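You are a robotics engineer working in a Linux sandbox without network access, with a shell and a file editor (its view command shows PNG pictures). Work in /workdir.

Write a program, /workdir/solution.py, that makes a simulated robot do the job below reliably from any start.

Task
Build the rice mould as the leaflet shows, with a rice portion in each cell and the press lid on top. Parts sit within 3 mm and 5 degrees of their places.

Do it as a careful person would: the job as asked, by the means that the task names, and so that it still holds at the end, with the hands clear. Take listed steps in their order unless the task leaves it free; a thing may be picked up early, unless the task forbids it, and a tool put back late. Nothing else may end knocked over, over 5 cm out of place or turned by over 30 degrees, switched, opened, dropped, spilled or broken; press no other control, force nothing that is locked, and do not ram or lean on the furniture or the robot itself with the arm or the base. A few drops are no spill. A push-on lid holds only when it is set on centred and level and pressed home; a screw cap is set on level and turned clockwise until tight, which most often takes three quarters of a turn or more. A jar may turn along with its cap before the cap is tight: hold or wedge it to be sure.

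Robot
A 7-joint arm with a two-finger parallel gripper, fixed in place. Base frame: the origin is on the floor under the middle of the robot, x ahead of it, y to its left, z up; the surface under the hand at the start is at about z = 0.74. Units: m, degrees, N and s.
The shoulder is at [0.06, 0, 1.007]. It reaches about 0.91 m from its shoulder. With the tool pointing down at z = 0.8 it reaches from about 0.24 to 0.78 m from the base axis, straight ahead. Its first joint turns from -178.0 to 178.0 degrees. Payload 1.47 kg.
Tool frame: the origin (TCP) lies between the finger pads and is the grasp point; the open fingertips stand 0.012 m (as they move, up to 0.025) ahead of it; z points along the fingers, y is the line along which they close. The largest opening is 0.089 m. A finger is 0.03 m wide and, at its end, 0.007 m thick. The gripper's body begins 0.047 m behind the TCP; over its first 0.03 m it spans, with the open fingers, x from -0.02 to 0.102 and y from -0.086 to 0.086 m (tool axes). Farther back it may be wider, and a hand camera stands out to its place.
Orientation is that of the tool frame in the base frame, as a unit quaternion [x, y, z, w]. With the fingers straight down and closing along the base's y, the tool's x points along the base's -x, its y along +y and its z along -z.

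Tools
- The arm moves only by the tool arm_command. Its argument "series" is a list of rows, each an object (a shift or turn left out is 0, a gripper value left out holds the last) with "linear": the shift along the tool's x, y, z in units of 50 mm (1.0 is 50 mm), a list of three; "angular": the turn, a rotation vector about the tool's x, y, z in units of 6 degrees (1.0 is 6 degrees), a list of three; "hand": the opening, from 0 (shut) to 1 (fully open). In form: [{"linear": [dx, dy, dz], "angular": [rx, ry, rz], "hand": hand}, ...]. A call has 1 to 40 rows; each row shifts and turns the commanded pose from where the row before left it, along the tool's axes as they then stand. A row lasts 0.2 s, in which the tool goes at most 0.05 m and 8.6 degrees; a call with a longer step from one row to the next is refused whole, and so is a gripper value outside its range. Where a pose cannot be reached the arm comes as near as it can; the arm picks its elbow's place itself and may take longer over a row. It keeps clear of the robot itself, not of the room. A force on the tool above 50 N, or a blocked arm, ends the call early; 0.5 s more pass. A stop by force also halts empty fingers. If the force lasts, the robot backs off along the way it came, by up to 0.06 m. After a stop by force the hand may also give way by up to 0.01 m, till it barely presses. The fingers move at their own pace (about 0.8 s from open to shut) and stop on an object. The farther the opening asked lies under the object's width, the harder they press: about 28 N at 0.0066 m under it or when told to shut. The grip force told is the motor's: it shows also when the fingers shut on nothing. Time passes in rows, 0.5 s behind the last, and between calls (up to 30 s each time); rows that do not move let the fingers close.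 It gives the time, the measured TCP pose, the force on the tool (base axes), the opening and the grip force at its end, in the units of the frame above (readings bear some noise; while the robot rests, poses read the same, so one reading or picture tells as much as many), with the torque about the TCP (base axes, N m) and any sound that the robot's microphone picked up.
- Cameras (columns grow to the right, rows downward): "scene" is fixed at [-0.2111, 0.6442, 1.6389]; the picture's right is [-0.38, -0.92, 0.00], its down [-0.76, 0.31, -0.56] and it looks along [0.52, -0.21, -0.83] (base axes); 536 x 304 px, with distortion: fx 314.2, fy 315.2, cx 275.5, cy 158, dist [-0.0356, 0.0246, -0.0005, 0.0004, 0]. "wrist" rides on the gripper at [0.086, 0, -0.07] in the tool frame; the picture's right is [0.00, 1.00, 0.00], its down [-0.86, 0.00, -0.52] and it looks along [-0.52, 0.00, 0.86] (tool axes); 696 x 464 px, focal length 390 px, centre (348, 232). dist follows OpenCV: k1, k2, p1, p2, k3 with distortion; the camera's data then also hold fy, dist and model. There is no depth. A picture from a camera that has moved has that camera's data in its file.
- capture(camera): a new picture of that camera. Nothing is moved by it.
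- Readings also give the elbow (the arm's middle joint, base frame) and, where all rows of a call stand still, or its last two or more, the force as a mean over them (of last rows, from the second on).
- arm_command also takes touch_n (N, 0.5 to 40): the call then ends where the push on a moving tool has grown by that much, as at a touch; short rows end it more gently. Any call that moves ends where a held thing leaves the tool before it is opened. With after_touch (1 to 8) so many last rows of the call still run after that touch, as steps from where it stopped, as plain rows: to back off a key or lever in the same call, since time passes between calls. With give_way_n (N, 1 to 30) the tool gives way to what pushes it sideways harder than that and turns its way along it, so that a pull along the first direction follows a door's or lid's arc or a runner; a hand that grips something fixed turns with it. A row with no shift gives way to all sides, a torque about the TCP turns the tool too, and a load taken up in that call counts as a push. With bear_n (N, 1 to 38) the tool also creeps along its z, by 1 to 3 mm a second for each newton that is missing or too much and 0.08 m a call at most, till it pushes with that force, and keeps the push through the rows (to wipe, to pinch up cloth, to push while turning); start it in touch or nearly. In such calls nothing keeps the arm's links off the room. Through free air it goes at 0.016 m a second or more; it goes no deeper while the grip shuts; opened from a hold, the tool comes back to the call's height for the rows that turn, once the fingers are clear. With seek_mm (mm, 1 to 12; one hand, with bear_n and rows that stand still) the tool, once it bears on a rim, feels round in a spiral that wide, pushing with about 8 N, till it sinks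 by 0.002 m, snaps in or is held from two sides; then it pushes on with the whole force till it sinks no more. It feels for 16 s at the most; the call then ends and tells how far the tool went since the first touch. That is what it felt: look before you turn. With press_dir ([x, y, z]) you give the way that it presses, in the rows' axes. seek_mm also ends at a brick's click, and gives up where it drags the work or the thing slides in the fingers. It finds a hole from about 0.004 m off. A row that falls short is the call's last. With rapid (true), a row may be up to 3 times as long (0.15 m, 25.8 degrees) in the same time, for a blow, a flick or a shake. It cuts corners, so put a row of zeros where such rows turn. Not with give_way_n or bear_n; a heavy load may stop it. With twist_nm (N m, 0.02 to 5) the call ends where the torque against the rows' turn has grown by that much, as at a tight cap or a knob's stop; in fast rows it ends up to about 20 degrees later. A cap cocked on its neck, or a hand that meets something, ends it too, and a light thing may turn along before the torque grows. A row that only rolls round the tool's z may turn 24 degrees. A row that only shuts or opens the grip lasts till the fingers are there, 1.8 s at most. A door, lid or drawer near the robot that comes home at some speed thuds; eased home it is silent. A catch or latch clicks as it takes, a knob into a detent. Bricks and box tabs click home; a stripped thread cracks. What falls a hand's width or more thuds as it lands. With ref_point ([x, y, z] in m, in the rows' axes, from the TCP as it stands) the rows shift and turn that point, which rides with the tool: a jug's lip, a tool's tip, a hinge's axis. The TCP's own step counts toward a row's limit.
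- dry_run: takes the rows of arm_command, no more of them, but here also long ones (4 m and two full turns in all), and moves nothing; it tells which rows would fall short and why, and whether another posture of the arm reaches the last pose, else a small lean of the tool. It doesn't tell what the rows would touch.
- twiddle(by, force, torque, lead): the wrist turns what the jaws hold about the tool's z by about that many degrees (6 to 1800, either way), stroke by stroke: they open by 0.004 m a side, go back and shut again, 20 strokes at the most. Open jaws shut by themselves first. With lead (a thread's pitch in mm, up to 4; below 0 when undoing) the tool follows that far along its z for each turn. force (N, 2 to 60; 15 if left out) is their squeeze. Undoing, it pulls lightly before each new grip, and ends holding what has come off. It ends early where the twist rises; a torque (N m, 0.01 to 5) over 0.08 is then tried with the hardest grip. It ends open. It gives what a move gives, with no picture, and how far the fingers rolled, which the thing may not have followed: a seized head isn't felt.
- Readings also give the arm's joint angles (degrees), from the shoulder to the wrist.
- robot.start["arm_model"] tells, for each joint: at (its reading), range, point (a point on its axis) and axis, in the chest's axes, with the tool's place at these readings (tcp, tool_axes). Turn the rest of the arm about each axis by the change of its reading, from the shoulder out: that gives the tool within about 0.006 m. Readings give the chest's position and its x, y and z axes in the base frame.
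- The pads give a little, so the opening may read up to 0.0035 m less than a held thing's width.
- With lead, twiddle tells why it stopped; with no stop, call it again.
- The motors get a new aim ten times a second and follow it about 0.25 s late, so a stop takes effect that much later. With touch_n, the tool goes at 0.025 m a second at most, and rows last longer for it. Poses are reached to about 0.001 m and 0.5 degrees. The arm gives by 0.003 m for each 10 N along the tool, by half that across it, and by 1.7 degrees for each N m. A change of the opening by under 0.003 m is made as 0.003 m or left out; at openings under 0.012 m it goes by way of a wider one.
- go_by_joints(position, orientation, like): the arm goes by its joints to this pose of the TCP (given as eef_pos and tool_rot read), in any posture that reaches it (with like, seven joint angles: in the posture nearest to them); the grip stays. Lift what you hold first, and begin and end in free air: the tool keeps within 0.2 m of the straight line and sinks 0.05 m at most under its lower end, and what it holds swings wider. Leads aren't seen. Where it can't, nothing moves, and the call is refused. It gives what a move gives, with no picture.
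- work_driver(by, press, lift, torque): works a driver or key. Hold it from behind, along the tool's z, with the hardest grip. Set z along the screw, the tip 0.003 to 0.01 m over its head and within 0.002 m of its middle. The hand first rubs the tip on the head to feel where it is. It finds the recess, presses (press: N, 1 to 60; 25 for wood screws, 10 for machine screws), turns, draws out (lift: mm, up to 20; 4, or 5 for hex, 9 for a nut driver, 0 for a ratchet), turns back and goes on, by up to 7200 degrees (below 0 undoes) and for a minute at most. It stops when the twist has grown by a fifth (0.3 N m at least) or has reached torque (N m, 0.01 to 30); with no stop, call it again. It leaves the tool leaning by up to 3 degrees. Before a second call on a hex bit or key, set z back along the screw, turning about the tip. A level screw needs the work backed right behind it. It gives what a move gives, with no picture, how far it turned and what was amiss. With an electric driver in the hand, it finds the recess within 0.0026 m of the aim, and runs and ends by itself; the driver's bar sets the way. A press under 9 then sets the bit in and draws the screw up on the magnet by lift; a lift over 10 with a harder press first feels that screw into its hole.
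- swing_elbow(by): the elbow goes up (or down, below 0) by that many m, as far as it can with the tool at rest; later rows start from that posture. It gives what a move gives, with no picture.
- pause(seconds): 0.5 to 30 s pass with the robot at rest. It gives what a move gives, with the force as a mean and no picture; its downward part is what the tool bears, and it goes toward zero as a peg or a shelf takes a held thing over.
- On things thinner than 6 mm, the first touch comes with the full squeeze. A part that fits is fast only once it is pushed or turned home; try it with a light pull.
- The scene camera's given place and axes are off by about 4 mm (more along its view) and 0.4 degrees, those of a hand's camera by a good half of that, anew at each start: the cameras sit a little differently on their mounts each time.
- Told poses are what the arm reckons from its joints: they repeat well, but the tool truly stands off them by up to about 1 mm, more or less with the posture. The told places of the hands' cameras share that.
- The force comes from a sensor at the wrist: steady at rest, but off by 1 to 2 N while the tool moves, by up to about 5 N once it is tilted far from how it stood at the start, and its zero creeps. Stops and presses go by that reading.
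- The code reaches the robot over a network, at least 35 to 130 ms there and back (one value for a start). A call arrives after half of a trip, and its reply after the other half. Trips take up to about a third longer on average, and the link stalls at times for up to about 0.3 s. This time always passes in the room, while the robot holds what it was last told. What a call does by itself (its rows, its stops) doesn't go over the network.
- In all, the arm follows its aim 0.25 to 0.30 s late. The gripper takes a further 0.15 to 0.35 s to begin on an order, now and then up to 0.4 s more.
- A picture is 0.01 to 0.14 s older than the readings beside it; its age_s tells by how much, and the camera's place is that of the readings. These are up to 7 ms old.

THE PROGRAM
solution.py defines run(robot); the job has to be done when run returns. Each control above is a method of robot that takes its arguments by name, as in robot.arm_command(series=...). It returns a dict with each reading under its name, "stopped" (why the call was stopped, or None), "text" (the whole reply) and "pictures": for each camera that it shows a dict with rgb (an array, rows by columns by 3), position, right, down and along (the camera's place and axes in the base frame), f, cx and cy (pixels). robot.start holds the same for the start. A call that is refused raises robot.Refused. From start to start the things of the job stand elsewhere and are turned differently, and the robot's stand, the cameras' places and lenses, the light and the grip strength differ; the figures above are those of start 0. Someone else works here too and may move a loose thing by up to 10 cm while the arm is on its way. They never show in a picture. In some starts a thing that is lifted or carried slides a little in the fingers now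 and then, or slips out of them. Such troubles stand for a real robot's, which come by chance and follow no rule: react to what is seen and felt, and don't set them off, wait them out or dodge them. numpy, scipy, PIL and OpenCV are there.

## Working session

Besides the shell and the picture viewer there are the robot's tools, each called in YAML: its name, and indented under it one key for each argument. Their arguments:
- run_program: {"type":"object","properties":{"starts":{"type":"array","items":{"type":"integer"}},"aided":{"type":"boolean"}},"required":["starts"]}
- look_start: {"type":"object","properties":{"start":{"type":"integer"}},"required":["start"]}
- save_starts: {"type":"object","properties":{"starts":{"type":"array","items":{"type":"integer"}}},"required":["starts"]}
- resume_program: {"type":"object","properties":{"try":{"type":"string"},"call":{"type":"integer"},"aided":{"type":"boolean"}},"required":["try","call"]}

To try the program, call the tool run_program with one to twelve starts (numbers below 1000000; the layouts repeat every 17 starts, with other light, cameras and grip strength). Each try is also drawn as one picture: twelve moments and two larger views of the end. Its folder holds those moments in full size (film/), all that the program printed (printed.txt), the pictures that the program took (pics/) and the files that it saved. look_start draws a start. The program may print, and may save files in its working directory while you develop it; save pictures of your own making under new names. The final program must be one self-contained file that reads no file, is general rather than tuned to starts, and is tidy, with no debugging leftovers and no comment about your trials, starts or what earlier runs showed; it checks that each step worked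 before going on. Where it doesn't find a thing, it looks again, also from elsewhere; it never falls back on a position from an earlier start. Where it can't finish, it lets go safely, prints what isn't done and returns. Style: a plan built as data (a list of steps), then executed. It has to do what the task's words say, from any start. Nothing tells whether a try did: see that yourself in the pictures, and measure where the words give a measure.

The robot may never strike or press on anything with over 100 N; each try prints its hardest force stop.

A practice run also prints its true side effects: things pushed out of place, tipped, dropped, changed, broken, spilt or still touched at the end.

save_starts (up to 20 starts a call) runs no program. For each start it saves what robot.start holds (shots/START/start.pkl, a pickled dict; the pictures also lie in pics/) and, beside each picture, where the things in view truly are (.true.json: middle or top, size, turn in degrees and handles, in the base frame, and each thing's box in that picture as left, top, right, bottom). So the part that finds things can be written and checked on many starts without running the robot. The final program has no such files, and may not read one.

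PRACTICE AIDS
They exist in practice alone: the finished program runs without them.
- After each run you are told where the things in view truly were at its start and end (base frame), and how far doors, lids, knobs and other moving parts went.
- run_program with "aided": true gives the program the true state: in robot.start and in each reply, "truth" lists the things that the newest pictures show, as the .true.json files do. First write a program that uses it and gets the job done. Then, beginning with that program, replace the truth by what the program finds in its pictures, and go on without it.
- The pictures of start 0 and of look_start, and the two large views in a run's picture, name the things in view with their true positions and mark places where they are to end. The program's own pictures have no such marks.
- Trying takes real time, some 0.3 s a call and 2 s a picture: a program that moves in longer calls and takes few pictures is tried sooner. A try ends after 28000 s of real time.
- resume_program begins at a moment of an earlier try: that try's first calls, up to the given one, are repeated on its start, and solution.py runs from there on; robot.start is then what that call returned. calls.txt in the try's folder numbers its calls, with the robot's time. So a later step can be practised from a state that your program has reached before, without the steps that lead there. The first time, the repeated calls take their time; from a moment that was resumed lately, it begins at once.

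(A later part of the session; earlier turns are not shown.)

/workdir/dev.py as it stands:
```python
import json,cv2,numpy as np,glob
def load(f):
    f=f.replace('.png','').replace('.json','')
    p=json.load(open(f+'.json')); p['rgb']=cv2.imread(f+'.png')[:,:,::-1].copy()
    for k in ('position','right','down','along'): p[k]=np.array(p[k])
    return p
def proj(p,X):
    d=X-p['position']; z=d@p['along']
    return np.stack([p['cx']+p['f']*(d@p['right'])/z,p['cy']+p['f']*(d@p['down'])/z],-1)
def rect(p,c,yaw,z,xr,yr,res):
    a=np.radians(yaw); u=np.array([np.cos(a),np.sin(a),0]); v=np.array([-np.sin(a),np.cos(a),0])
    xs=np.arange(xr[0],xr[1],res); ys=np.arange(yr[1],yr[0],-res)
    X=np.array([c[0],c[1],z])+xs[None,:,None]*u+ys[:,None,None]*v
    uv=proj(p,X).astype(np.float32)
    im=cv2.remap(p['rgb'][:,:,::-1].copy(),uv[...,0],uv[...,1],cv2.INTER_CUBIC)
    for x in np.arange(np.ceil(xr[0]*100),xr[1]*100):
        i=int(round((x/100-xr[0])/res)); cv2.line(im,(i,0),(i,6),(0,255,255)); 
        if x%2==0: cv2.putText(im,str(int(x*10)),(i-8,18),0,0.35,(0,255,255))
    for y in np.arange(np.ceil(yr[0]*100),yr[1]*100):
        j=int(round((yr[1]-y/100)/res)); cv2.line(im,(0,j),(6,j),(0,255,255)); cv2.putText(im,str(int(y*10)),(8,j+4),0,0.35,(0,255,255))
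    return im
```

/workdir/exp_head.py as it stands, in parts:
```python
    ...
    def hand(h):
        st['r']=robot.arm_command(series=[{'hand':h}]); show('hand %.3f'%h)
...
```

View /workdir/v/a.png

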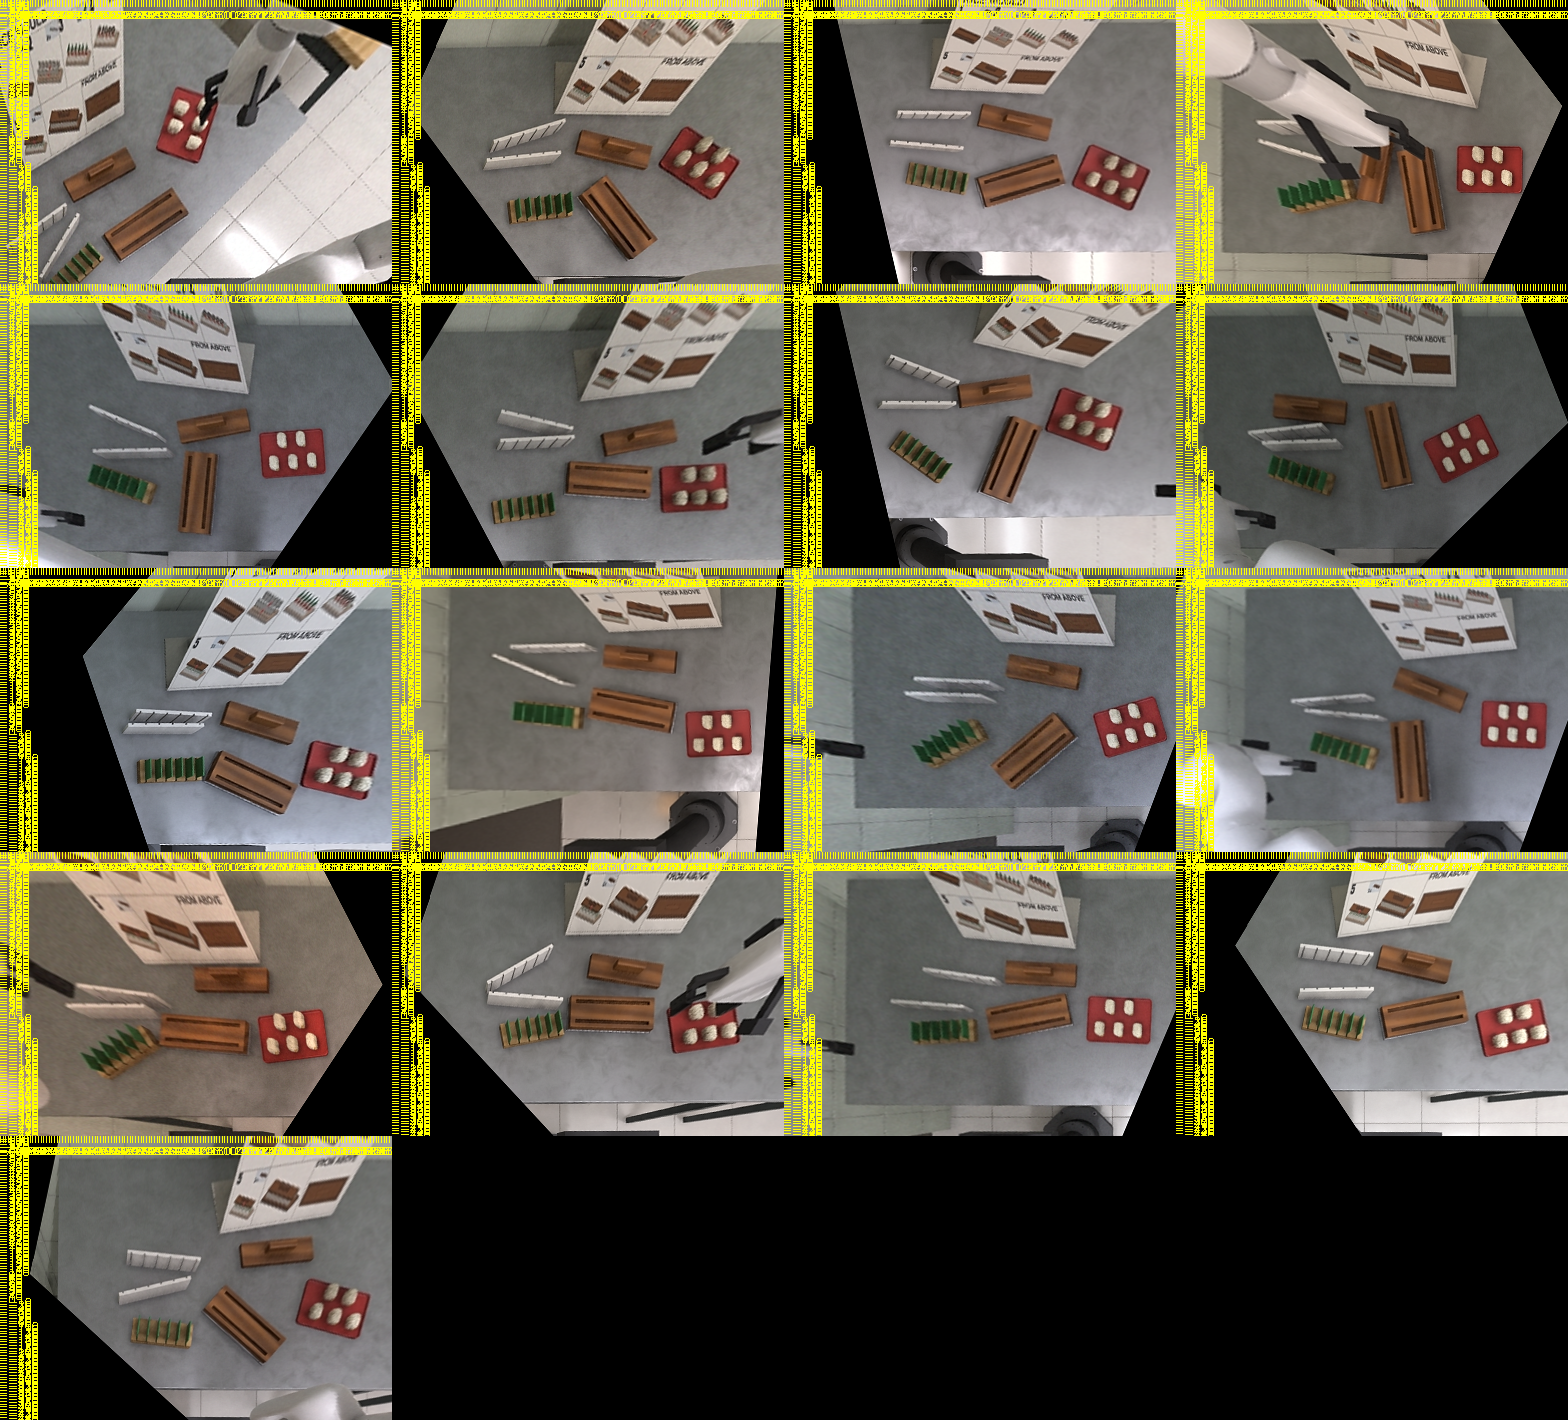

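```bash
cd /workdir; mkdir -p src; cat > src/10_head.py <<'EOF'
"""Build the rice mould: two walls, six dividers, five rice portions and the press lid.

Every part is found and measured with the wrist camera by fitting its known edges to the picture.
The plan is a list of steps; each step looks, acts and checks its result, and is tried again if it failed.
"""
import cv2
import numpy as np
from scipy.ndimage import gaussian_filter1d, maximum_filter1d
from scipy.spatial.transform import Rotation

# Lengths are in metres and angles in degrees. A part's frame lies in the middle of its top face,
# with x along its length and z up; a wall's slots open towards its -y.
TABLE = 0.74
BASE_TOP = TABLE + 0.026
MOULD_TOP = BASE_TOP + 0.040
GROOVE_Y, GROOVE_LENGTH, GROOVE_WIDTH, GROOVE_DEPTH = 0.035, 0.262, 0.0132, 0.010
SLOT_X = 0.046 * (np.arange(6) - 2.5)
SLOT_WIDTH, SLOT_DEPTH = 0.0054, 0.005
CELL_X = 0.046 * (np.arange(5) - 2.0)
RACK_X = 0.036 * (np.arange(6) - 2.5)
SIZE = {
    "base": (0.296, 0.112, 0.026),
    "wall": (0.260, 0.012, 0.050),
    "divider": (0.066, 0.004, 0.040),
    "rack": (0.220, 0.080, 0.022),
    "rice": (0.051, 0.033, 0.033),
    "lid": (0.260, 0.082, 0.010),
}
HANDLE = (0.096, 0.020, 0.038)
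FULL_OPENING = 0.0888
X, Y, Z = np.eye(3)


class Trouble(Exception):
    """Something did not go as it should; the step is begun again with a fresh look."""


# ---------------------------------------------------------------- poses (4 x 4 matrices)

def pose(shift=(0, 0, 0), turn=(0, 0, 0)):
    out = np.eye(4)
    out[:3, :3] = Rotation.from_rotvec(turn, degrees=True).as_matrix()
    out[:3, 3] = shift
    return out


def level(x, y, z, yaw):
    return pose((x, y, z), (0, 0, yaw))


def inverse(frame):
    return np.linalg.inv(frame)


def apply(frame, points):
    return np.asarray(points) @ frame[:3, :3].T + frame[:3, 3]


def turn_of(frame):
    return Rotation.from_matrix(frame[:3, :3]).as_rotvec(degrees=True)


def yaw_of(frame):
    return np.degrees(np.arctan2(frame[1, 0], frame[0, 0]))


def wrap(angle, period=360.0):
    return (angle + period / 2) % period - period / 2


def raised(frame, height):
    return pose((0, 0, height)) @ frame


def gap(a, b):
    """Level distance between the origins of two frames."""
    return float(np.linalg.norm(a[:2, 3] - b[:2, 3]))


HALF_TURN = pose(turn=(0, 0, 180))
DOWN = pose(turn=(180, 0, 0))

EOF
cat > src/20_shapes.py <<'EOF'

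# ---------------------------------------------------------------- shapes of the parts

# What an edge parts: wood or green from its background, a lit top from a hollow, a white top from anything.
WOOD, GREEN, LIT, WHITE = range(4)
EDGE_POINT = np.dtype([("at", float, 3), ("along", float, 3), ("face", float, 3), ("side", float, 3),
                       ("look", int), ("outline", bool), ("round", float), ("weight", float)])


def edge(start, end, face, side, look, outline=False, rounding=0.0, step=0.004, weight=1.0):
    """Points on the edge between two faces. An outline edge counts only where it bounds the silhouette."""
    start, end = np.array(start, float), np.array(end, float)
    length = np.linalg.norm(end - start)
    count = max(2, int(length / step))
    margin = min(0.002 / length, 0.35)
    points = np.zeros(count, EDGE_POINT)
    points["at"] = start + np.linspace(margin, 1 - margin, count)[:, None] * (end - start)
    points["along"], points["face"], points["side"] = (end - start) / length, face, side
    points["look"], points["outline"], points["round"], points["weight"] = look, outline, rounding, weight
    return points


def rim(corners, look, **options):
    """The edges of a top face, which lies to the left of the way from corner to corner."""
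    corners = np.array([(x, y, 0.0) for x, y in corners])
    out = []
    for start, end in zip(corners, np.roll(corners, -1, axis=0)):
        side = np.cross(end - start, Z)
        short = np.linalg.norm(side) < 0.02
        out.append(edge(start, end, Z, side / np.linalg.norm(side), look, weight=2.0 if short else 1.0, **options))
    return out


def rectangle(length, width, x=0.0, y=0.0):
    return [(x + a * length / 2, y + b * width / 2) for a, b in ((-1, -1), (1, -1), (1, 1), (-1, 1))]


def box_outline(size, look, rounding, step):
    half, middle = np.array(size) / 2 - rounding, -Z * size[2] / 2
    out = []
    for along, first, second in ((X, Y, Z), (Y, Z, X), (Z, X, Y)):
        for face in (first, -first):
            for side in (second, -second):
                at = middle + half * (face + side)
                out.append(edge(at - half * along, at + half * along, face, side, look, True, rounding, step))
    return out


def wall_corners():
    length, width, _ = np.array(SIZE["wall"]) / 2
    corners = [(-length, -width)]
    for x in SLOT_X:
        left, right, bottom = x - SLOT_WIDTH / 2, x + SLOT_WIDTH / 2, SLOT_DEPTH - width
        corners += [(left, -width), (left, bottom), (right, bottom), (right, -width)]
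    return corners + [(length, -width), (length, width), (-length, width)]


def make_edges():
    grooves = [rim(rectangle(GROOVE_LENGTH, GROOVE_WIDTH, y=y)[::-1], LIT) for y in (-GROOVE_Y, GROOVE_Y)]
    edges = {
        "base": rim(rectangle(*SIZE["base"][:2]), WOOD, outline=True) + grooves[0] + grooves[1],
        "wall": rim(wall_corners(), WHITE),
        "divider": box_outline(SIZE["divider"], GREEN, 0.0007, 0.002),
        "rack": box_outline(SIZE["rack"], WOOD, 0.0005, 0.004),
        "lid": box_outline(SIZE["lid"], WOOD, 0.001, 0.004),
    }
    return {kind: np.concatenate(parts) for kind, parts in edges.items()}


EDGES = make_edges()


class Part:
    def __init__(self, kind, frame):
        self.kind, self.frame = kind, frame

    def boxes(self):
        """The solids of the part as (frame of the middle, half size)."""
        size = np.array(SIZE[self.kind])
        out = [(self.frame @ pose(-Z * size[2] / 2), size / 2)]
        if self.kind == "lid":
            out.append((self.frame @ pose(Z * HANDLE[2] / 2), np.array(HANDLE) / 2))
        return out


def box_corners(frame, half):
    return apply(frame, np.array([(a, b, c) for a in (-1, 1) for b in (-1, 1) for c in (-1, 1)]) * half)


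def fingertip(opening):
    """How far the fingertips stand ahead of the TCP: the fingers swing back as they open."""
    return float(np.interp(opening, [0, 0.013, 0.033, 0.053, 0.07, 0.089], [0.0242, 0.0251, 0.0247, 0.022, 0.0183, 0.0122]))


def finger_boxes(tool, opening):
    """Tips, pads and links of the two fingers."""
    tip = fingertip(opening)
    out = []
    for sign in (-1, 1):
        for width, thickness, low, high in ((0.030, 0.007, 0, 0.018), (0.032, 0.014, 0.018, 0.045), (0.036, 0.027, 0.043, 0.065)):
            middle = (0, sign * (opening + thickness) / 2, tip - (low + high) / 2)
            out.append((tool @ pose(middle), np.array([width, thickness, high - low]) / 2))
    return out

EOF
cat > src/30_view.py <<'EOF'

# ---------------------------------------------------------------- pictures and edge fitting

def camera_frame(picture):
    frame = np.eye(4)
    axes = np.column_stack([picture["right"], picture["down"], picture["along"]])
    frame[:3, :3], frame[:3, 3] = Rotation.from_matrix(axes).as_matrix(), picture["position"]
    return frame


def ramp(value, low, high):
    return np.clip((value - low) / (high - low), 0, 1)


class View:
    """A wrist picture with the table's colour cast taken out, and the pixels that the fingers leave free."""

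    def __init__(self, picture, mount, correction, opening):
        self.told = camera_frame(picture)
        self.tool = self.told @ inverse(mount)
        self.camera = self.told @ correction
        self.focal, self.centre = picture["f"], np.array([picture["cx"], picture["cy"]]) - 0.5
        rgb = np.asarray(picture["rgb"], np.float32)
        some = rgb[::4, ::4].reshape(-1, 3) + 1
        grey = some[(some.min(1) > 0.78 * some.max(1)) & (some.min(1) > 50) & (some.max(1) < 245)]
        if len(grey) < 300:
            grey = np.full((1, 3), 128, np.float32)
        self.rgb = rgb / np.median(grey / grey.mean(1, keepdims=True), axis=0)
        self.grey = float(np.median(grey))
        covered = np.zeros(rgb.shape[:2], np.uint8)
        for frame, half in finger_boxes(self.tool, opening):
            self.paint(covered, box_corners(frame, half))
        for sign in (-1, 1):
            link = [(x, sign * y, z) for x in (-0.02, 0.02) for y, z in
                    ((opening / 2 + 0.02, fingertip(opening) - 0.045), (opening / 2 + 0.035, -0.05), (0.02, -0.05))]
            self.paint(covered, apply(self.tool, link))
        self.free = cv2.dilate(covered, np.ones((9, 9), np.uint8)) == 0
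        self.free[:2], self.free[-2:], self.free[:, :2], self.free[:, -2:] = False, False, False, False

    def project(self, points):
        local = apply(inverse(self.camera), points)
        return self.centre + self.focal * local[..., :2] / np.maximum(local[..., 2:], 1e-3)

    def ground(self, pixels, height):
        """Where the rays through these pixels meet a level plane."""
        flat = (np.asarray(pixels, float) - self.centre) / self.focal
        rays = np.concatenate([flat, np.ones_like(flat[..., :1])], -1) @ self.camera[:3, :3].T
        return self.camera[:3, 3] + rays * (height - self.camera[2, 3]) / np.minimum(rays[..., 2:], -0.05)

    def paint(self, mask, points):
        hull = cv2.convexHull(np.clip(self.project(points), -5000, 5000).round().astype(np.int32))
        cv2.fillConvexPoly(mask, hull, 1)

    def sample(self, image, pixels):
        pixels = np.asarray(pixels, np.float32)
        grid = pixels.reshape(len(pixels), -1, 2)
        out = cv2.remap(image, grid[..., 0], grid[..., 1], cv2.INTER_LINEAR, borderMode=cv2.BORDER_REPLICATE)
        return out.reshape(pixels.shape[:-1] + image.shape[2:])

    def shows(self, points, boxes=()):
        """Which points lie in the free picture with none of the boxes in front of them."""
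        pixel = np.clip(self.project(points).round(), 0, np.array(self.free.shape[::-1]) - 1).astype(int)
        seen = self.free[pixel[..., 1], pixel[..., 0]]
        for frame, half in boxes:
            eye = apply(inverse(frame), self.camera[:3, 3])
            rays = apply(inverse(frame), points) - eye + 1e-9
            near, far = (-half - eye) / rays, (half - eye) / rays
            enter, leave = np.minimum(near, far).max(-1), np.maximum(near, far).min(-1)
            seen &= ~((enter < leave) & (enter < 0.995) & (leave > 0))
        return seen

    def colour(self, kind):
        """How much each pixel looks like that kind of part, from 0 to 1."""
        smooth = cv2.GaussianBlur(self.rgb, (0, 0), 1.0) + 4
        red, green, blue = np.log(smooth).transpose(2, 0, 1)
        warm, yellow, light = red - green, green - blue, smooth.mean(2) / self.grey
        if kind == "divider":
            like = ramp(-warm, 0.15, 0.3) * ramp(yellow, 0.05, 0.2)
        elif kind in ("base", "lid"):
            like = ramp(warm, 0.1, 0.22) * ramp(-warm, -0.8, -0.65) * ramp(yellow / np.maximum(warm, 0.1), 0.2, 0.45)
        elif kind == "rack":
            like = ramp(yellow, 0.12, 0.25) * ramp(yellow - warm, -0.02, 0.1)
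        else:
            like = ramp(light, 0.95, 1.3) * ramp(-np.abs(warm), -0.2, -0.12) * ramp(-np.abs(yellow), -0.3, -0.2)
        return (like * self.free).astype(np.float32)


class Scan:
    """Edge strength along short lines across each visible edge point of a part."""

    STEP = 0.5

    def __init__(self, view, part, others, reach):
        points = EDGES[part.kind]
        eye = apply(inverse(part.frame), view.camera[:3, 3]) - points["at"]
        face, side = (points["face"] * eye).sum(1) > 0, (points["side"] * eye).sum(1) > 0
        points = points[np.where(points["outline"], face != side, face)]
        boxes = [(frame, half + 0.0005) for other in others for frame, half in other.boxes()] + part.boxes()[1:]
        points = points[view.shows(apply(part.frame, points["at"]), boxes)]
        self.points, self.view = points, view
        if len(points) < 4:
            return
        to_camera = inverse(view.camera) @ part.frame
        local = apply(to_camera, points["at"])
        pixel = view.centre + view.focal * local[:, :2] / local[:, 2:]
        # Pixel shift per shift of the point, in the camera's axes.
        slope = np.concatenate([np.tile(np.eye(2), (len(local), 1, 1)), -(local[:, :2] / local[:, 2:])[..., None]], 2)
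        slope *= (view.focal / local[:, 2])[:, None, None]
        along = np.einsum("nij,nj->ni", slope, points["along"] @ to_camera[:3, :3].T)
        along /= np.linalg.norm(along, axis=1, keepdims=True) + 1e-9
        across = along[:, ::-1] * (1, -1)
        outward = (points["side"] + points["face"] * points["outline"][:, None]) @ to_camera[:3, :3].T
        across *= np.where(np.einsum("ni,nij,nj->n", across, slope, outward) < 0, -1, 1)[:, None]
        pull = np.einsum("ni,nij->nj", across, slope)
        pixel += across * (points["round"] * np.linalg.norm(pull, axis=1))[:, None]
        self.scale = float(np.median(view.focal / local[:, 2]))
        in_part = pull @ to_camera[:3, :3]
        self.by_part = np.hstack([in_part, np.radians(np.cross(points["at"], in_part))])
        self.by_camera = -np.hstack([pull, np.radians(np.cross(local, pull))])
        span = np.ceil(min(reach * self.scale, 90) + 6)
        self.offsets = np.arange(-span, span + 0.1, self.STEP)
        line = pixel[:, None] + self.offsets[:, None] * across[:, None]
        rgb = sum(view.sample(view.rgb, line + shift * along[:, None]) for shift in (-1, 0, 1)) / 3
        change = gaussian_filter1d(rgb, 1.3, axis=1, order=1) / self.STEP
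        logs = np.log(gaussian_filter1d(rgb, 1.5, axis=1) + 8)
        red, green, blue = (np.roll(logs, 4, axis=1) - np.roll(logs, -4, axis=1)).transpose(2, 0, 1)
        lighter = (red + green + blue) / 3
        gates = np.stack([ramp(red - blue, 0.03, 0.15), ramp(green - red, 0.03, 0.15), ramp(lighter, 0.0, 0.06),
                          0.5 + 0.5 * ramp(lighter, 0.0, 0.06)])
        self.sharp = np.linalg.norm(change, axis=2) / np.sqrt(3)
        self.strength = self.sharp * gates[points["look"], np.arange(len(points))]
        self.strength *= view.sample(view.free.astype(np.float32), line) > 0.99
        self.strength[:, :4] = self.strength[:, -4:] = 0

    def scores(self, changes, slack):
        """How well the edges match after each of these changes of the part's pose."""
        good = self.strength / (self.strength + 5) * self.points["weight"][:, None]
        good = maximum_filter1d(good, 2 * int(slack * self.scale / self.STEP) + 1, axis=1)
        index = (changes @ self.by_part.T - self.offsets[0]) / self.STEP
        index = np.clip(index.round().astype(int), 0, len(self.offsets) - 1)
        return good[np.arange(len(good)), index].sum(1)

    def nearest(self, window):
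        """The offset of the best edge within the window, in pixels, and how far it is trusted."""
        peak = (self.sharp >= np.roll(self.sharp, 1, 1)) & (self.sharp > np.roll(self.sharp, -1, 1))
        liking = self.strength * peak * np.exp(-0.5 * (self.offsets / window) ** 2) * (np.abs(self.offsets) <= 1.5 * window)
        best, row = np.clip(liking.argmax(1), 1, len(self.offsets) - 2), np.arange(len(liking))
        before, at, after = (self.sharp[row, best + k] for k in (-1, 0, 1))
        offset = self.offsets[best] + self.STEP * np.clip(0.5 * (before - after) / np.minimum(before - 2 * at + after, -1e-6), -1, 1)
        trust = ramp(self.strength[row, best], 1.5, 5.0) * (liking[row, best] > 0)
        return np.where(trust > 0, offset, 0.0), trust


def scans_of(views, part, others, reach):
    scans = [Scan(view, part, others, reach) for view in views]
    return [scan for scan in scans if len(scan.points) >= 4]


def robust_step(rows, offsets, trust, spread, moved, window):
    """Least-squares change that cancels the offsets, held to the starting point by the spread of each unknown."""
    free = spread > 0
    step, weights = np.zeros(len(spread)), trust.copy()
    for _ in range(4):
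        weighted = rows[:, free] * spread[free] * weights[:, None]
        normal = weighted.T @ (rows[:, free] * spread[free]) + np.eye(free.sum())
        step[free] = spread[free] * np.linalg.solve(normal, weighted.T @ offsets - moved[free] / spread[free])
        weights = trust / (1 + ((offsets - rows @ step) / (0.3 * window)) ** 2) ** 2
    return step


LEVEL = (0.01, 0.01, 0, 0, 0, 3.0)


def fit(views, part, others=(), reach=0.004, spread=LEVEL, search=(0, 1, 5)):
    """Move the part onto its edges in the pictures. Returns the share of its visible edges that then match.

    A grid over the three pose components named by search, as wide as reach, comes first; then all
    components with a spread above zero are refined.
    """
    arm = max(SIZE[part.kind]) / 2
    grid = np.stack(np.meshgrid(*[np.linspace(-1, 1, 13)] * 3), -1).reshape(-1, 3)
    while reach > 0.0012:
        scans = scans_of(views, part, others, 2 * reach)
        if not scans:
            return 0.0
        changes = np.zeros((len(grid), 6))
        changes[:, search] = grid * reach
        changes[:, 3:] = np.degrees(changes[:, 3:] / arm)
        scores = sum(scan.scores(changes, reach / 10) for scan in scans) * (1 - 0.01 * (grid ** 2).sum(1))
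        best = changes[scores.argmax()]
        part.frame = part.frame @ pose(best[:3], best[3:])
        reach /= 3
    moved = np.zeros(6)
    for window in (3.0, 2.0, 1.5, 1.5, 0):
        scans = scans_of(views, part, others, 0)
        if not scans:
            return 0.0
        offsets, trust = (np.concatenate(found) for found in zip(*[scan.nearest(window or 1.5) for scan in scans]))
        weights = np.concatenate([scan.points["weight"] for scan in scans])
        if not window:
            return float((weights * trust * (np.abs(offsets) < 1.2)).sum() / max(weights.sum(), 30))
        step = robust_step(np.vstack([scan.by_part for scan in scans]), offsets, trust * weights,
                           np.array(spread, float), moved, window)
        part.frame, moved = part.frame @ pose(step[:3], step[3:]), moved + step


def calibrate(views, base, correction):
    """The camera's offset from its told place, from pictures of the base at several turns of the hand."""
    spread = np.array([0.003] * 3 + [0.3] * 3 + list(LEVEL))
    moved = np.zeros(12)
    for window in (14.0, 8.0, 4.0, 2.0, 1.5, 1.5):
        scans = scans_of(views, base, (), 1.5 * window / 1500)
        offsets, trust = (np.concatenate(found) for found in zip(*[scan.nearest(window) for scan in scans]))
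        step = robust_step(np.vstack([np.hstack([scan.by_camera, scan.by_part]) for scan in scans]),
                           offsets, trust, spread, moved, window)
        correction, moved = correction @ pose(step[:3], step[3:6]), moved + step
        base.frame = base.frame @ pose(step[6:9], step[9:])
        for view in views:
            view.camera = view.told @ correction
    return correction

EOF
cat > mk.sh <<'EOF'
cat src/[0-9]*.py > core.py
EOF
sh mk.sh
cat >> dev.py <<'EOF'
def draw(view,parts,others=(),sc=1.0,win=1.5):
    import core as C
    im=np.clip(view.rgb[:,:,::-1],0,255).astype(np.uint8).copy(); im[~view.free]=im[~view.free]//2+np.array([60,0,0],np.uint8)
    im=cv2.resize(im,None,fx=sc,fy=sc,interpolation=cv2.INTER_CUBIC)
    for p in parts:
        if p.kind not in C.EDGES:
            for q in view.project(C.box_corners(*p.boxes()[0])): cv2.circle(im,tuple(((q+.5)*sc-.5).round().astype(int)),2,(255,0,255),-1)
            continue
        s=C.Scan(view,p,[o for o in others if o is not p],0)
        if len(s.points)<4: continue
        o,t=s.nearest(win); uv=view.project(C.apply(p.frame,s.points['at']))
        for q,oo,tt in zip(uv,o,t):
            cv2.circle(im,tuple(((q+.5)*sc-.5).round().astype(int)),1,(0,255,0) if tt>.5 and abs(oo)<1.2 else (0,0,255),-1)
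    return im
def tile(ims,cols):
    ims=list(ims)
    while len(ims)%cols: ims.append(ims[0]*0)
    return np.vstack([np.hstack(ims[i:i+cols]) for i in range(0,len(ims),cols)])
EOF
cat > t_cal.py <<'EOF'
from dev import *; import core as C, pickle,time
np.set_printoptions(precision=4,suppress=True,linewidth=170)
for i in (0,1,2,5,8,12):
    d=pickle.load(open(f'shots/{i}/start.pkl','rb')); m=d['arm_model']
    T=np.eye(4);T[:3,:3]=np.array(d['chest axes']).T@np.array(m['tool_axes']).T;T[:3,3]=d['eef_pos']
    M=np.linalg.inv(T)@C.camera_frame(d['pictures']['wrist']); print(i,M[:3,3],M[:3,2],M[:3,0])
    if i==8: mount=M
P='runs/004_start8/pics/%03d_wrist'
V=lambda k,c:C.View(load(P%k),mount,c,0.0887)
views=[V(k,np.eye(4)) for k in (8,12,15,19,22)]
base=C.Part('base',C.level(0.392,-0.055,C.BASE_TOP,65))
t=time.time();print(C.fit(views[2:3],base,reach=0.01),time.time()-t)
c=C.calibrate(views,base,np.eye(4)); print(c[:3,3],C.turn_of(c),base.frame[:3,3],C.yaw_of(base.frame))
allv=views+[V(k,c) for k in (26,29,33,36)]
def stats(views,part,others=()):
    res={}
    for v in views:
        p=C.Part(part.kind,part.frame.copy()); q=C.fit([v],p,others,reach=0.003,spread=(.01,.01,0,0,0,3)); d=np.linalg.inv(part.frame)@p.frame
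        p2=C.Part(part.kind,p.frame.copy()); C.fit([v],p2,others,reach=0,spread=(.01,.01,.01,0,0,3))
        print(part.kind,round(q,2),d[:3,3]*1000,C.turn_of(d).round(2),'z',round(p2.frame[2,3]*1000,2))
        s=C.Scan(v,p,others,0);o,t=s.nearest(2); mm=o/np.abs((s.by_part[:,:3]*(s.points['side'])).sum(1))*1000
        for pt,a,b in zip(s.points,mm,t):
            if b>.5:
                k=int(np.abs(pt['side']).argmax()); res.setdefault(('xyz'[k],round(abs(pt['at'][k])*1000,1) if part.kind!='wall' or k==1 or abs(pt['at'][0])>.125 else 'slot', int(np.sign(pt['side'][k]*pt['at'][k])) if part.kind!='wall' else 0),[]).append(a)
    for k,v in sorted(res.items(),key=str): print('   ',k,len(v),np.median(v).round(2),np.std(v).round(2))
stats(allv,base)
w=C.Part('wall',C.level(0.582,0.275,0.79,90)); wv=[V(k,c) for k in (78,82,85,89,93)]; print(C.fit(wv,w,reach=.005),w.frame[:3,3],C.yaw_of(w.frame)); stats(wv,w)
l=C.Part('lid',C.level(0.608,-0.087,0.75,-107)); lv=[V(k,c) for k in (40,44,47)]; print(C.fit(lv,l,reach=.005),l.frame[:3,3]); stats(lv,l)
rack=C.Part('rack',C.level(0.439,0.236,0.762,-88)); ds=[C.Part('divider',rack.frame@C.level(x,0,.03,90)) for x in C.RACK_X]; dv=[V(k,c) for k in (67,71,74)]
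print(C.fit(dv,rack,ds),rack.frame[:3,3])
for d in ds: print(C.fit(dv[1:2],d,[rack]+[o for o in ds if o is not d]),(np.linalg.inv(rack.frame)@d.frame)[:3,3])
cv2.imwrite('v/a.png',tile([draw(allv[1],[base],sc=1.1),draw(wv[1],[w],sc=1.1),draw(lv[1],[l],sc=1.1),draw(dv[1],ds+[rack],ds+[rack],sc=1.1)],2))
EOF
python3 t_cal.py
```

```text
0 [ 0.0852 -0.0003 -0.0703] [-0.5166  0.0016  0.8562] [ 0.0016  1.     -0.0009]
1 [ 0.0859 -0.0004 -0.0702] [-0.517   0.0021  0.856 ] [ 0.0008  1.     -0.002 ]
2 [ 0.0856 -0.0002 -0.0704] [-0.5172  0.0004  0.8559] [-0.      1.     -0.0005]
5 [ 0.0855 -0.0006 -0.0699] [-0.5172 -0.0001  0.8559] [-0.0017  1.     -0.0009]
8 [ 0.0851 -0.0007 -0.0704] [-0.5171  0.0012  0.8559] [ 0.0011  1.     -0.0007]
12 [ 0.0863  0.     -0.0702] [-0.5167  0.0007  0.8561] [ 0.0002  1.     -0.0007]
0.8951406649616368 0.08200883865356445
[ 0.0001 -0.0004 -0.0014] [ 0.0077 -0.0132 -0.0217] [ 0.392  -0.0547  0.766 ] 64.9605922751571
base 0.97 [0.2279 0.0044 0.    ] [0.   0.   0.02] z 766.15
base 1.0 [-0.1539 -0.0048  0.    ] [0.   0.   0.03] z 766.03
base 0.99 [ 0.0031 -0.0793  0.    ] [0.   0.   0.03] z 765.78
base 0.99 [0.0162 0.0352 0.    ] [ 0.    0.   -0.03] z 766.12
base 1.0 [-0.2158 -0.0053  0.    ] [ 0.    0.   -0.05] z 766.44
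base 0.96 [-0.2483 -0.5294  0.    ] [ 0.    0.   -0.01] z 766.05
base 1.0 [ 0.1246 -0.2523  0.    ] [ 0.    0.   -0.04] z 765.93
base 0.97 [-0.13   -0.0477  0.    ] [0.   0.   0.01] z 766.49
base 0.89 [-0.3887  0.091   0.    ] [ 0.    0.   -0.05] z 766.67
    ('x', np.float64(131.0), -1) 78 0.04 0.27
    ('x', np.float64(148.0), 1) 301 -0.02 0.16
    ('y', np.float64(28.4), 1) 913 -0.02 0.2
    ('y', np.float64(41.6), -1) 896 -0.24 0.17
    ('y', np.float64(56.0), 1) 825 -0.04 0.17
0.9546036632878996 [0.5828 0.2739 0.79  ] 89.52100145179773
wall 0.99 [ 0.2559 -0.1717  0.    ] [0.   0.   0.06] z 790.82
wall 1.0 [0.0813 0.4335 0.    ] [0.   0.   0.07] z 790.53
wall 1.0 [-0.4189  0.2133  0.    ] [0.   0.   0.12] z 790.44
wall 0.99 [-0.2076 -0.1989  0.    ] [0.   0.   0.08] z 790.52
wall 0.93 [0.1203 0.0004 0.    ] [0.   0.   0.01] z 790.41
    ('x', 'slot', 0) 98 -0.01 0.31
    ('x', np.float64(130.0), 0) 15 0.2 0.27
    ('y', np.float64(1.0), 0) 50 -0.05 0.09
    ('y', np.float64(6.0), 0) 504 -0.1 0.11
0.38965289561673555 [ 0.6076 -0.081   0.75  ]
lid 0.57 [-3.5439  0.0737  0.    ] [ 0.    0.   -0.02] z 759.45
lid 0.68 [-0.0181 -3.3212  0.    ] [ 0.    0.   -0.25] z 752.32
lid 0.43 [ 0.0042 -0.1519  0.    ] [0.   0.   0.04] z 756.93
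    ('x', np.float64(129.0), 1) 40 -0.01 0.1
    ('y', np.float64(40.0), 1) 2 0.59 0.2
    ('z', np.float64(1.0), -1) 206 0.17 3.56
    ('z', np.float64(9.0), 1) 46 2.91 1.43
0.8443044546905969 [0.4389 0.2361 0.762 ]
0.9074074074074074 [-0.09 -0.    0.03]
0.984375 [-0.0538  0.0004  0.03  ]
0.9163619937773085 [-0.0177  0.0004  0.03  ]
0.90625 [ 0.0184 -0.0001  0.03  ]
0.9604858855269334 [0.0544 0.     0.03  ]
0.8253968253968254 [ 0.0904 -0.      0.03  ]
```

View /workdir/v/a.png

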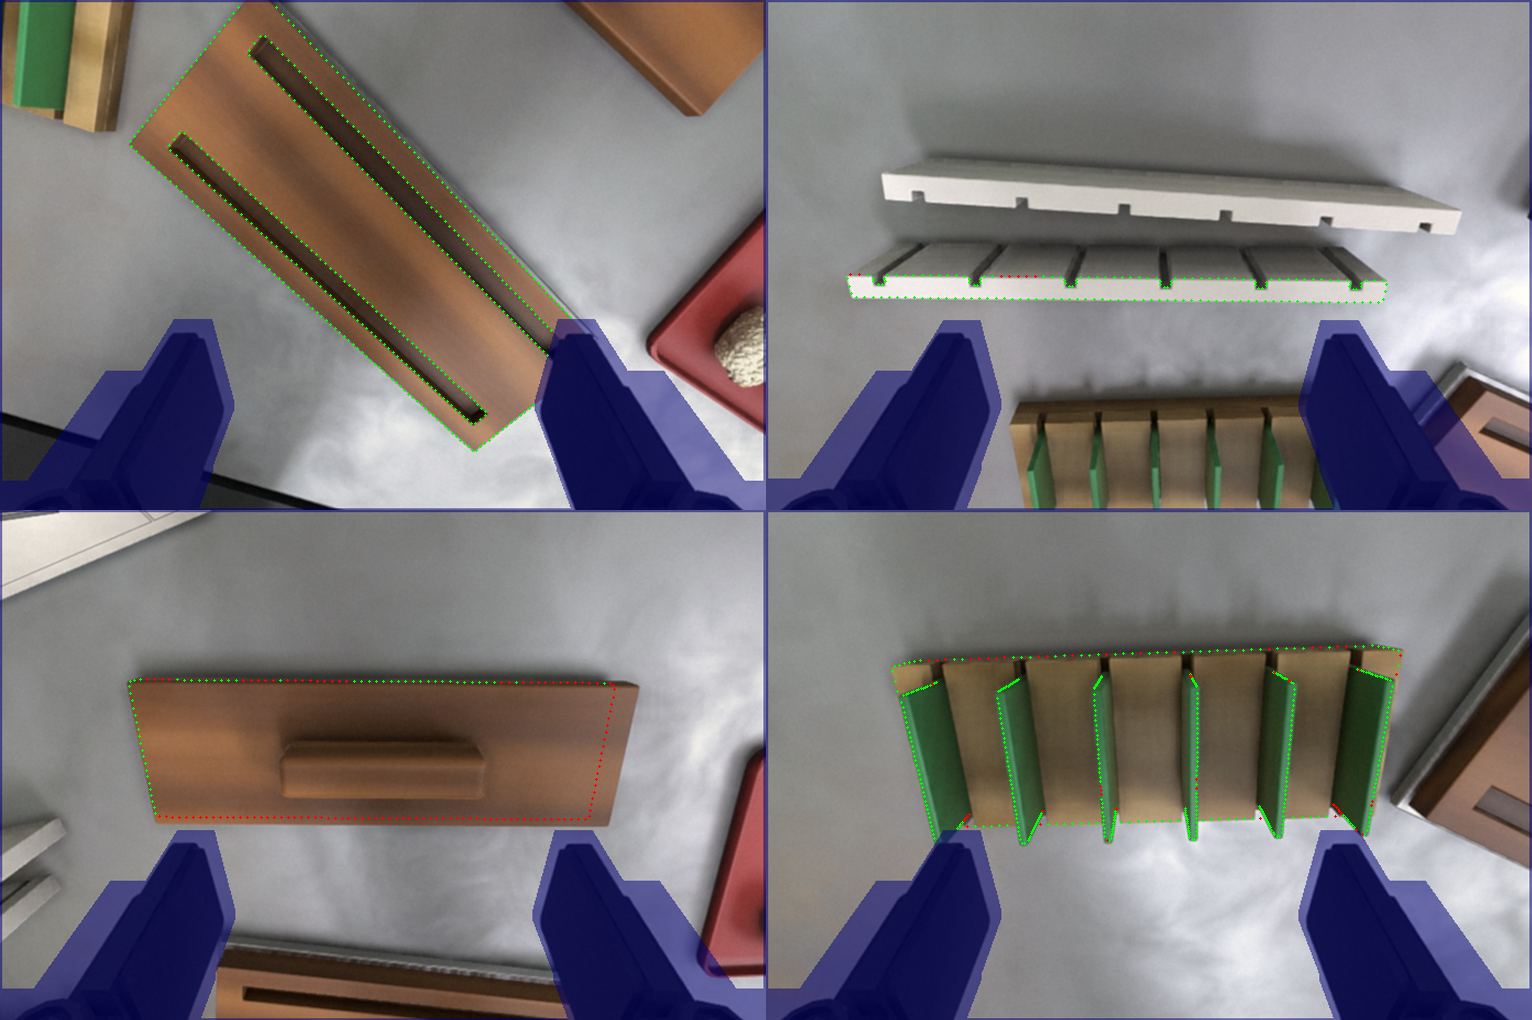

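```bash
cd /workdir; cat > t_cal2.py <<'EOF'
from dev import *; import core as C, pickle,time,re,ast
np.set_printoptions(precision=4,suppress=True,linewidth=170)
d=pickle.load(open(f'shots/8/start.pkl','rb')); m=d['arm_model']
T=np.eye(4);T[:3,:3]=np.array(d['chest axes']).T@np.array(m['tool_axes']).T;T[:3,3]=d['eef_pos']
mount=np.linalg.inv(T)@C.camera_frame(d['pictures']['wrist'])
rest=[l for l in open('runs/004_start8/printed.txt') if l.startswith('   rest')]
fs=sorted(glob.glob('runs/004_start8/pics/*wrist.png'))[1:]
Ms=[]
for l,f in zip(rest,fs):
    a=re.findall(r'\[[^\]]*\]',l); T=np.eye(4);T[:3,3]=ast.literal_eval(a[0]);T[:3,:3]=C.Rotation.from_quat(ast.literal_eval(a[1])).as_matrix()
    M=np.linalg.inv(T)@C.camera_frame(load(f)); Ms.append(np.r_[M[:3,3],M[:3,2],M[:3,0]])
print(np.mean(Ms,0),np.std(Ms,0),mount[:3,3],mount[:3,2],mount[:3,0],sep='\n')
P='runs/004_start8/pics/%03d_wrist'
c=C.pose([ 0.0001,-0.0004,-0.0014],[ 0.0077,-0.0132,-0.0217])
V=lambda k:C.View(load(P%k),mount,c,0.0887)
lv=[V(k) for k in (40,44,47)]
for th in (0.014,0.016,0.017,0.018,0.019,0.02):
    C.SIZE['lid']=(.26,.082,th); C.EDGES.update(C.make_edges())
    l=C.Part('lid',C.level(0.608,-0.087,0.74+th,-107)); print(th,C.fit(lv,l,reach=.005),l.frame[:3,3]); C.fit(lv,l,reach=0,spread=(.01,.01,.01,0,0,3)); print('    ',l.frame[:3,3])
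C.SIZE['lid']=(.26,.082,.018); C.EDGES.update(C.make_edges());l=C.Part('lid',C.level(0.608,-0.087,0.758,-107)); C.fit(lv,l,reach=.005)
ims=[]
for v in lv[:2]:
    im=draw(v,[l],sc=1.1)
    for q in v.project(C.box_corners(l.frame@C.pose((0,0,.015)),np.array([.047,.01,.015]))): cv2.circle(im,tuple(((q+.5)*1.1-.5).round().astype(int)),2,(255,255,0),-1)
    ims.append(im)
cv2.imwrite('v/a.png',tile(ims,2))
EOF
python3 t_cal2.py
```

```text
[ 0.0858  0.0001 -0.0703 -0.5173 -0.0001  0.8558  0.0006  1.      0.0005]
[0.0005 0.0004 0.0002 0.0008 0.0007 0.0005 0.0008 0.     0.0008]
[ 0.0851 -0.0007 -0.0704]
[-0.5171  0.0012  0.8559]
[ 0.0011  1.     -0.0007]
0.014 0.44949330700484497 [ 0.6055 -0.0902  0.754 ]
     [ 0.6076 -0.0871  0.7598]
0.016 0.4622654639494133 [ 0.6063 -0.0891  0.756 ]
     [ 0.6076 -0.0871  0.7598]
0.017 0.4921395905018038 [ 0.6066 -0.0886  0.757 ]
     [ 0.6076 -0.0871  0.7598]
0.018 0.7445328102239419 [ 0.6076 -0.0859  0.758 ]
     [ 0.6076 -0.0871  0.7598]
0.019 0.7799244514781591 [ 0.6074 -0.0873  0.759 ]
     [ 0.6076 -0.0871  0.7598]
0.02 0.8250537196037762 [ 0.6076 -0.0872  0.76  ]
     [ 0.6076 -0.0871  0.7598]
```

View /workdir/v/a.png

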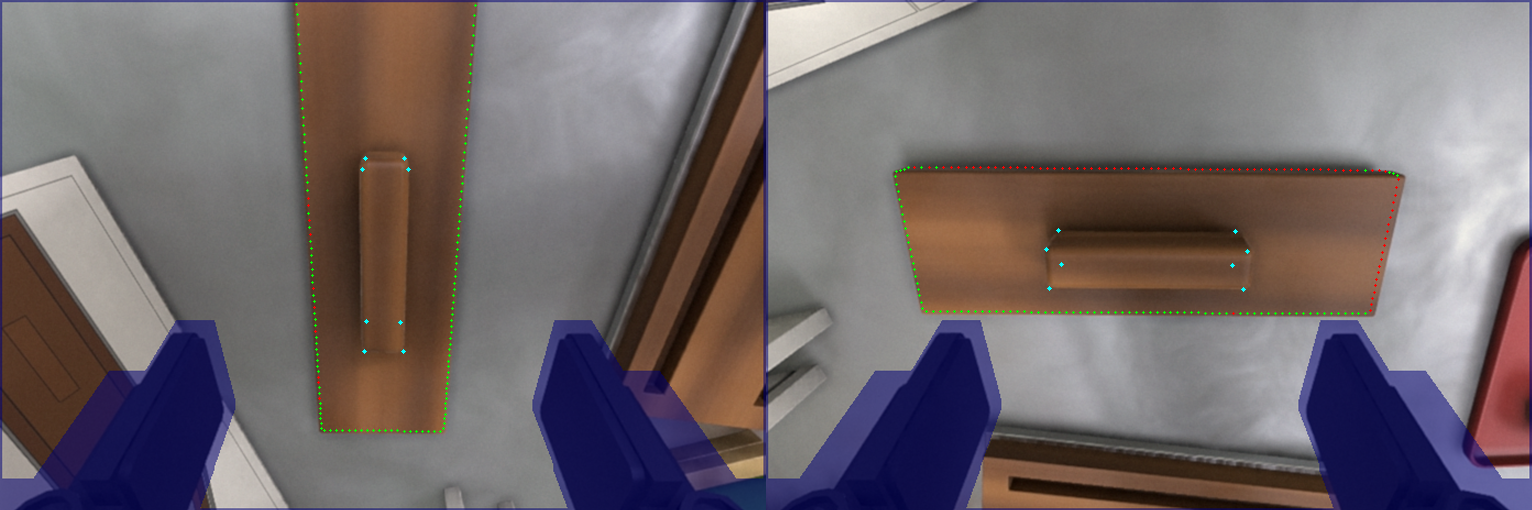

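```bash
cd /workdir; cat > t_cal3.py <<'EOF'
from dev import *; import core as C, pickle,time,re,ast
np.set_printoptions(precision=2,suppress=True,linewidth=170)
mount=C.pose((0.086,0,-0.0703))@np.block([[np.array([[0,1,0],[-0.8559,0,-0.5171],[-0.5171,0,0.8559]]).T,np.zeros((3,1))],[np.array([0,0,0,1])]])
for run in ('004','005'):
  rest=[l for l in open(f'runs/{run}_start8/printed.txt') if l.startswith('   rest')]
  if run=='005': rest=[l for l in rest if not re.search(r'0\.7(78|88|9[01])\d?\]',l) or '0.44' in l]
  fs=sorted(glob.glob(f'runs/{run}_start8/pics/*wrist.png'))[1:]
  print(len(rest),len(fs))
  for l,f in zip(rest,fs):
    a=re.findall(r'\[[^\]]*\]',l); T=np.eye(4);T[:3,3]=ast.literal_eval(a[0]);T[:3,:3]=C.Rotation.from_quat(ast.literal_eval(a[1])).as_matrix()
    U=C.camera_frame(load(f))@np.linalg.inv(mount)
    print(T[:3,3],round(C.yaw_of(T)),'world',(U[:3,3]-T[:3,3])*1000,'tool',(np.linalg.inv(T)@U)[:3,3]*1000,C.turn_of(np.linalg.inv(T)@U))
EOF
python3 t_cal3.py
```

```text
27 27
[ 0.4  -0.05  0.93] 65 world [ 0.32 -0.72 -0.37] tool [-0.6   0.59  0.23] [-0.01  0.1  -0.03]
[ 0.4  -0.05  0.93] 20 world [ 0.2  -0.67  0.13] tool [-0.    0.7  -0.13] [ 0.07  0.05 -0.03]
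[ 0.4  -0.06  0.93] -25 world [ 0.26 -0.3   0.06] tool [0.37 0.17 0.04] [ 0.05 -0.11 -0.05]
[ 0.4  -0.06  0.93] -70 world [0.14 0.04 0.11] tool [ 0.03 -0.14 -0.1 ] [ 0.02 -0.11 -0.02]
[ 0.39 -0.06  0.93] -115 world [ 0.27 -0.16  0.01] tool [ 0.03 -0.31 -0.  ] [ 0.04 -0.04 -0.  ]
[0.45 0.07 0.82] -115 world [ 0.74  0.17 -0.14] tool [-0.49 -0.6   0.02] [-0.04 -0.    0.  ]
[ 0.36 -0.13  0.82] -115 world [ 0.57  0.28 -0.34] tool [-0.56 -0.4   0.2 ] [-0.01 -0.01  0.07]
[ 0.34 -0.15  0.82] -25 world [ 0.24 -0.71  0.44] tool [ 0.52  0.54 -0.44] [-0.   -0.02 -0.04]
[0.43 0.05 0.82] -25 world [-0.07 -0.53  0.14] tool [ 0.16  0.51 -0.14] [ 0.07 -0.05 -0.03]
[ 0.61 -0.09  0.89] -107 world [ 0.44  0.21 -0.27] tool [-0.37 -0.36  0.21] [ 0.01 -0.1  -0.01]
[ 0.61 -0.09  0.89] -17 world [ 0.1  -0.25 -0.36] tool [0.1  0.21 0.38] [ 0.08 -0.01  0.01]
[ 0.61 -0.08  0.89] 73 world [ 0.24 -0.77 -0.3 ] tool [-0.7   0.45  0.18] [ 0.04 -0.04 -0.13]
[ 0.44 -0.39  0.86] 77 world [ 0.42 -0.69  0.16] tool [-0.55  0.56 -0.26] [0.04 0.05 0.  ]
[ 0.44 -0.39  0.86] -13 world [-0.   -0.47  0.04] tool [ 0.11  0.46 -0.02] [ 0.1   0.03 -0.09]
[ 0.4  -0.3   0.81] -13 world [ 0.03 -0.33  0.17] tool [ 0.1   0.32 -0.17] [ 0.02 -0.07 -0.02]
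[ 0.41 -0.32  0.81] 77 world [ 0.17 -0.6  -0.06] tool [-0.55  0.3   0.06] [ 0.03  0.05 -0.09]
[0.44 0.22 0.86] 90 world [ 0.44 -0.87  0.1 ] tool [-0.83  0.44 -0.25] [-0.06  0.05 -0.  ]
[0.43 0.24 0.86] 0 world [ 0.12 -0.52 -0.07] tool [0.1  0.52 0.09] [0.11 0.02 0.01]
[0.44 0.25 0.87] -90 world [0.56 0.04 0.09] tool [-0.02 -0.56 -0.1 ] [ 0.05 -0.11 -0.05]
[0.6  0.26 0.89] -90 world [0.71 0.07 0.19] tool [-0.03 -0.71 -0.2 ] [ 0.08 -0.02 -0.1 ]
[0.6  0.26 0.89] 0 world [ 0.2  -0.37  0.11] tool [ 0.22  0.37 -0.07] [ 0.13  0.01 -0.11]
[0.6  0.26 0.89] 90 world [ 0.58 -0.74 -0.06] tool [-0.74  0.58 -0.07] [-0.05  0.01 -0.05]
[0.58 0.3  0.83] 90 world [ 0.64 -0.74 -0.04] tool [-0.73  0.64 -0.09] [-0.   -0.01 -0.09]
[0.56 0.22 0.83] 0 world [ 0.24 -0.23 -0.25] tool [0.19 0.23 0.28] [ 0.04  0.01 -0.01]
[ 0.62 -0.    1.02] 169 world [ 0.67 -0.32  0.19] tool [-0.74 -0.19  0.08] [ 0.04  0.09 -0.01]
[ 0.62 -0.1   1.02] 169 world [ 0.61 -0.55  0.19] tool [-0.71 -0.43  0.11] [-0.03 -0.01 -0.03]
[0.62 0.1  1.02] 169 world [ 1.01 -0.27  0.3 ] tool [-1.06 -0.09  0.21] [-0.01 -0.02 -0.03]
16 16
[ 0.39 -0.06  0.83] 65 world [ 0.1  -0.54  0.01] tool [-0.45  0.32 -0.01] [-0.01  0.03 -0.06]
[ 0.39 -0.06  0.83] 65 world [ 0.39 -1.12 -0.41] tool [-0.85  0.83  0.4 ] [-0.    0.04 -0.05]
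[ 0.39 -0.05  0.83] 65 world [ 0.43 -0.62 -0.07] tool [-0.38  0.65  0.07] [ 0.06  0.01 -0.07]
[ 0.39 -0.05  0.83] 65 world [ 0.25 -0.96 -0.19] tool [-0.76  0.63  0.19] [-0.04  0.03 -0.07]
[ 0.39 -0.05  0.83] 65 world [ 0.43 -0.84  0.07] tool [-0.57  0.75 -0.06] [-0.01 -0.05 -0.02]
[ 0.39 -0.06  0.83] 65 world [ 0.54 -0.69 -0.07] tool [-0.4   0.78  0.06] [ 0.11  0.02 -0.14]
[ 0.46 -0.09  0.88] 65 world [ 0.61 -0.71 -0.09] tool [-0.39  0.86  0.08] [-0.01  0.06 -0.09]
[ 0.42 -0.31  0.85] -13 world [ 0.04 -0.39 -0.11] tool [0.12 0.37 0.11] [-0.03 -0.1   0.05]
[0.44 0.15 0.79] 2 world [ 0.04 -0.42  0.1 ] tool [ 0.02  0.43 -0.1 ] [-0.02 -0.05 -0.08]
[0.44 0.15 0.79] 2 world [ 0.04 -0.43  0.1 ] tool [ 0.02  0.43 -0.1 ] [-0.02 -0.05 -0.08]
[0.44 0.15 0.86] 2 world [ 0.33 -0.4  -0.13] tool [0.31 0.41 0.13] [ 0.08 -0.05 -0.08]
[0.58 0.28 0.78] 90 world [ 0.45 -1.09  0.01] tool [-1.09  0.44 -0.  ] [ 0.05  0.09 -0.01]
[0.58 0.28 0.78] 90 world [ 0.38 -1.1   0.13] tool [-1.11  0.38 -0.12] [-0.01 -0.   -0.08]
[0.58 0.27 0.88] 90 world [ 0.53 -0.66 -0.16] tool [-0.66  0.53  0.15] [ 0.03  0.03 -0.01]
[ 0.42 -0.07  0.81] 65 world [ 0.33 -0.87 -0.09] tool [-0.64  0.67  0.09] [ 0.01  0.03 -0.06]
[ 0.42 -0.07  0.81] 65 world [ 0.36 -0.75 -0.08] tool [-0.52  0.65  0.08] [ 0.07  0.02 -0.07]
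```

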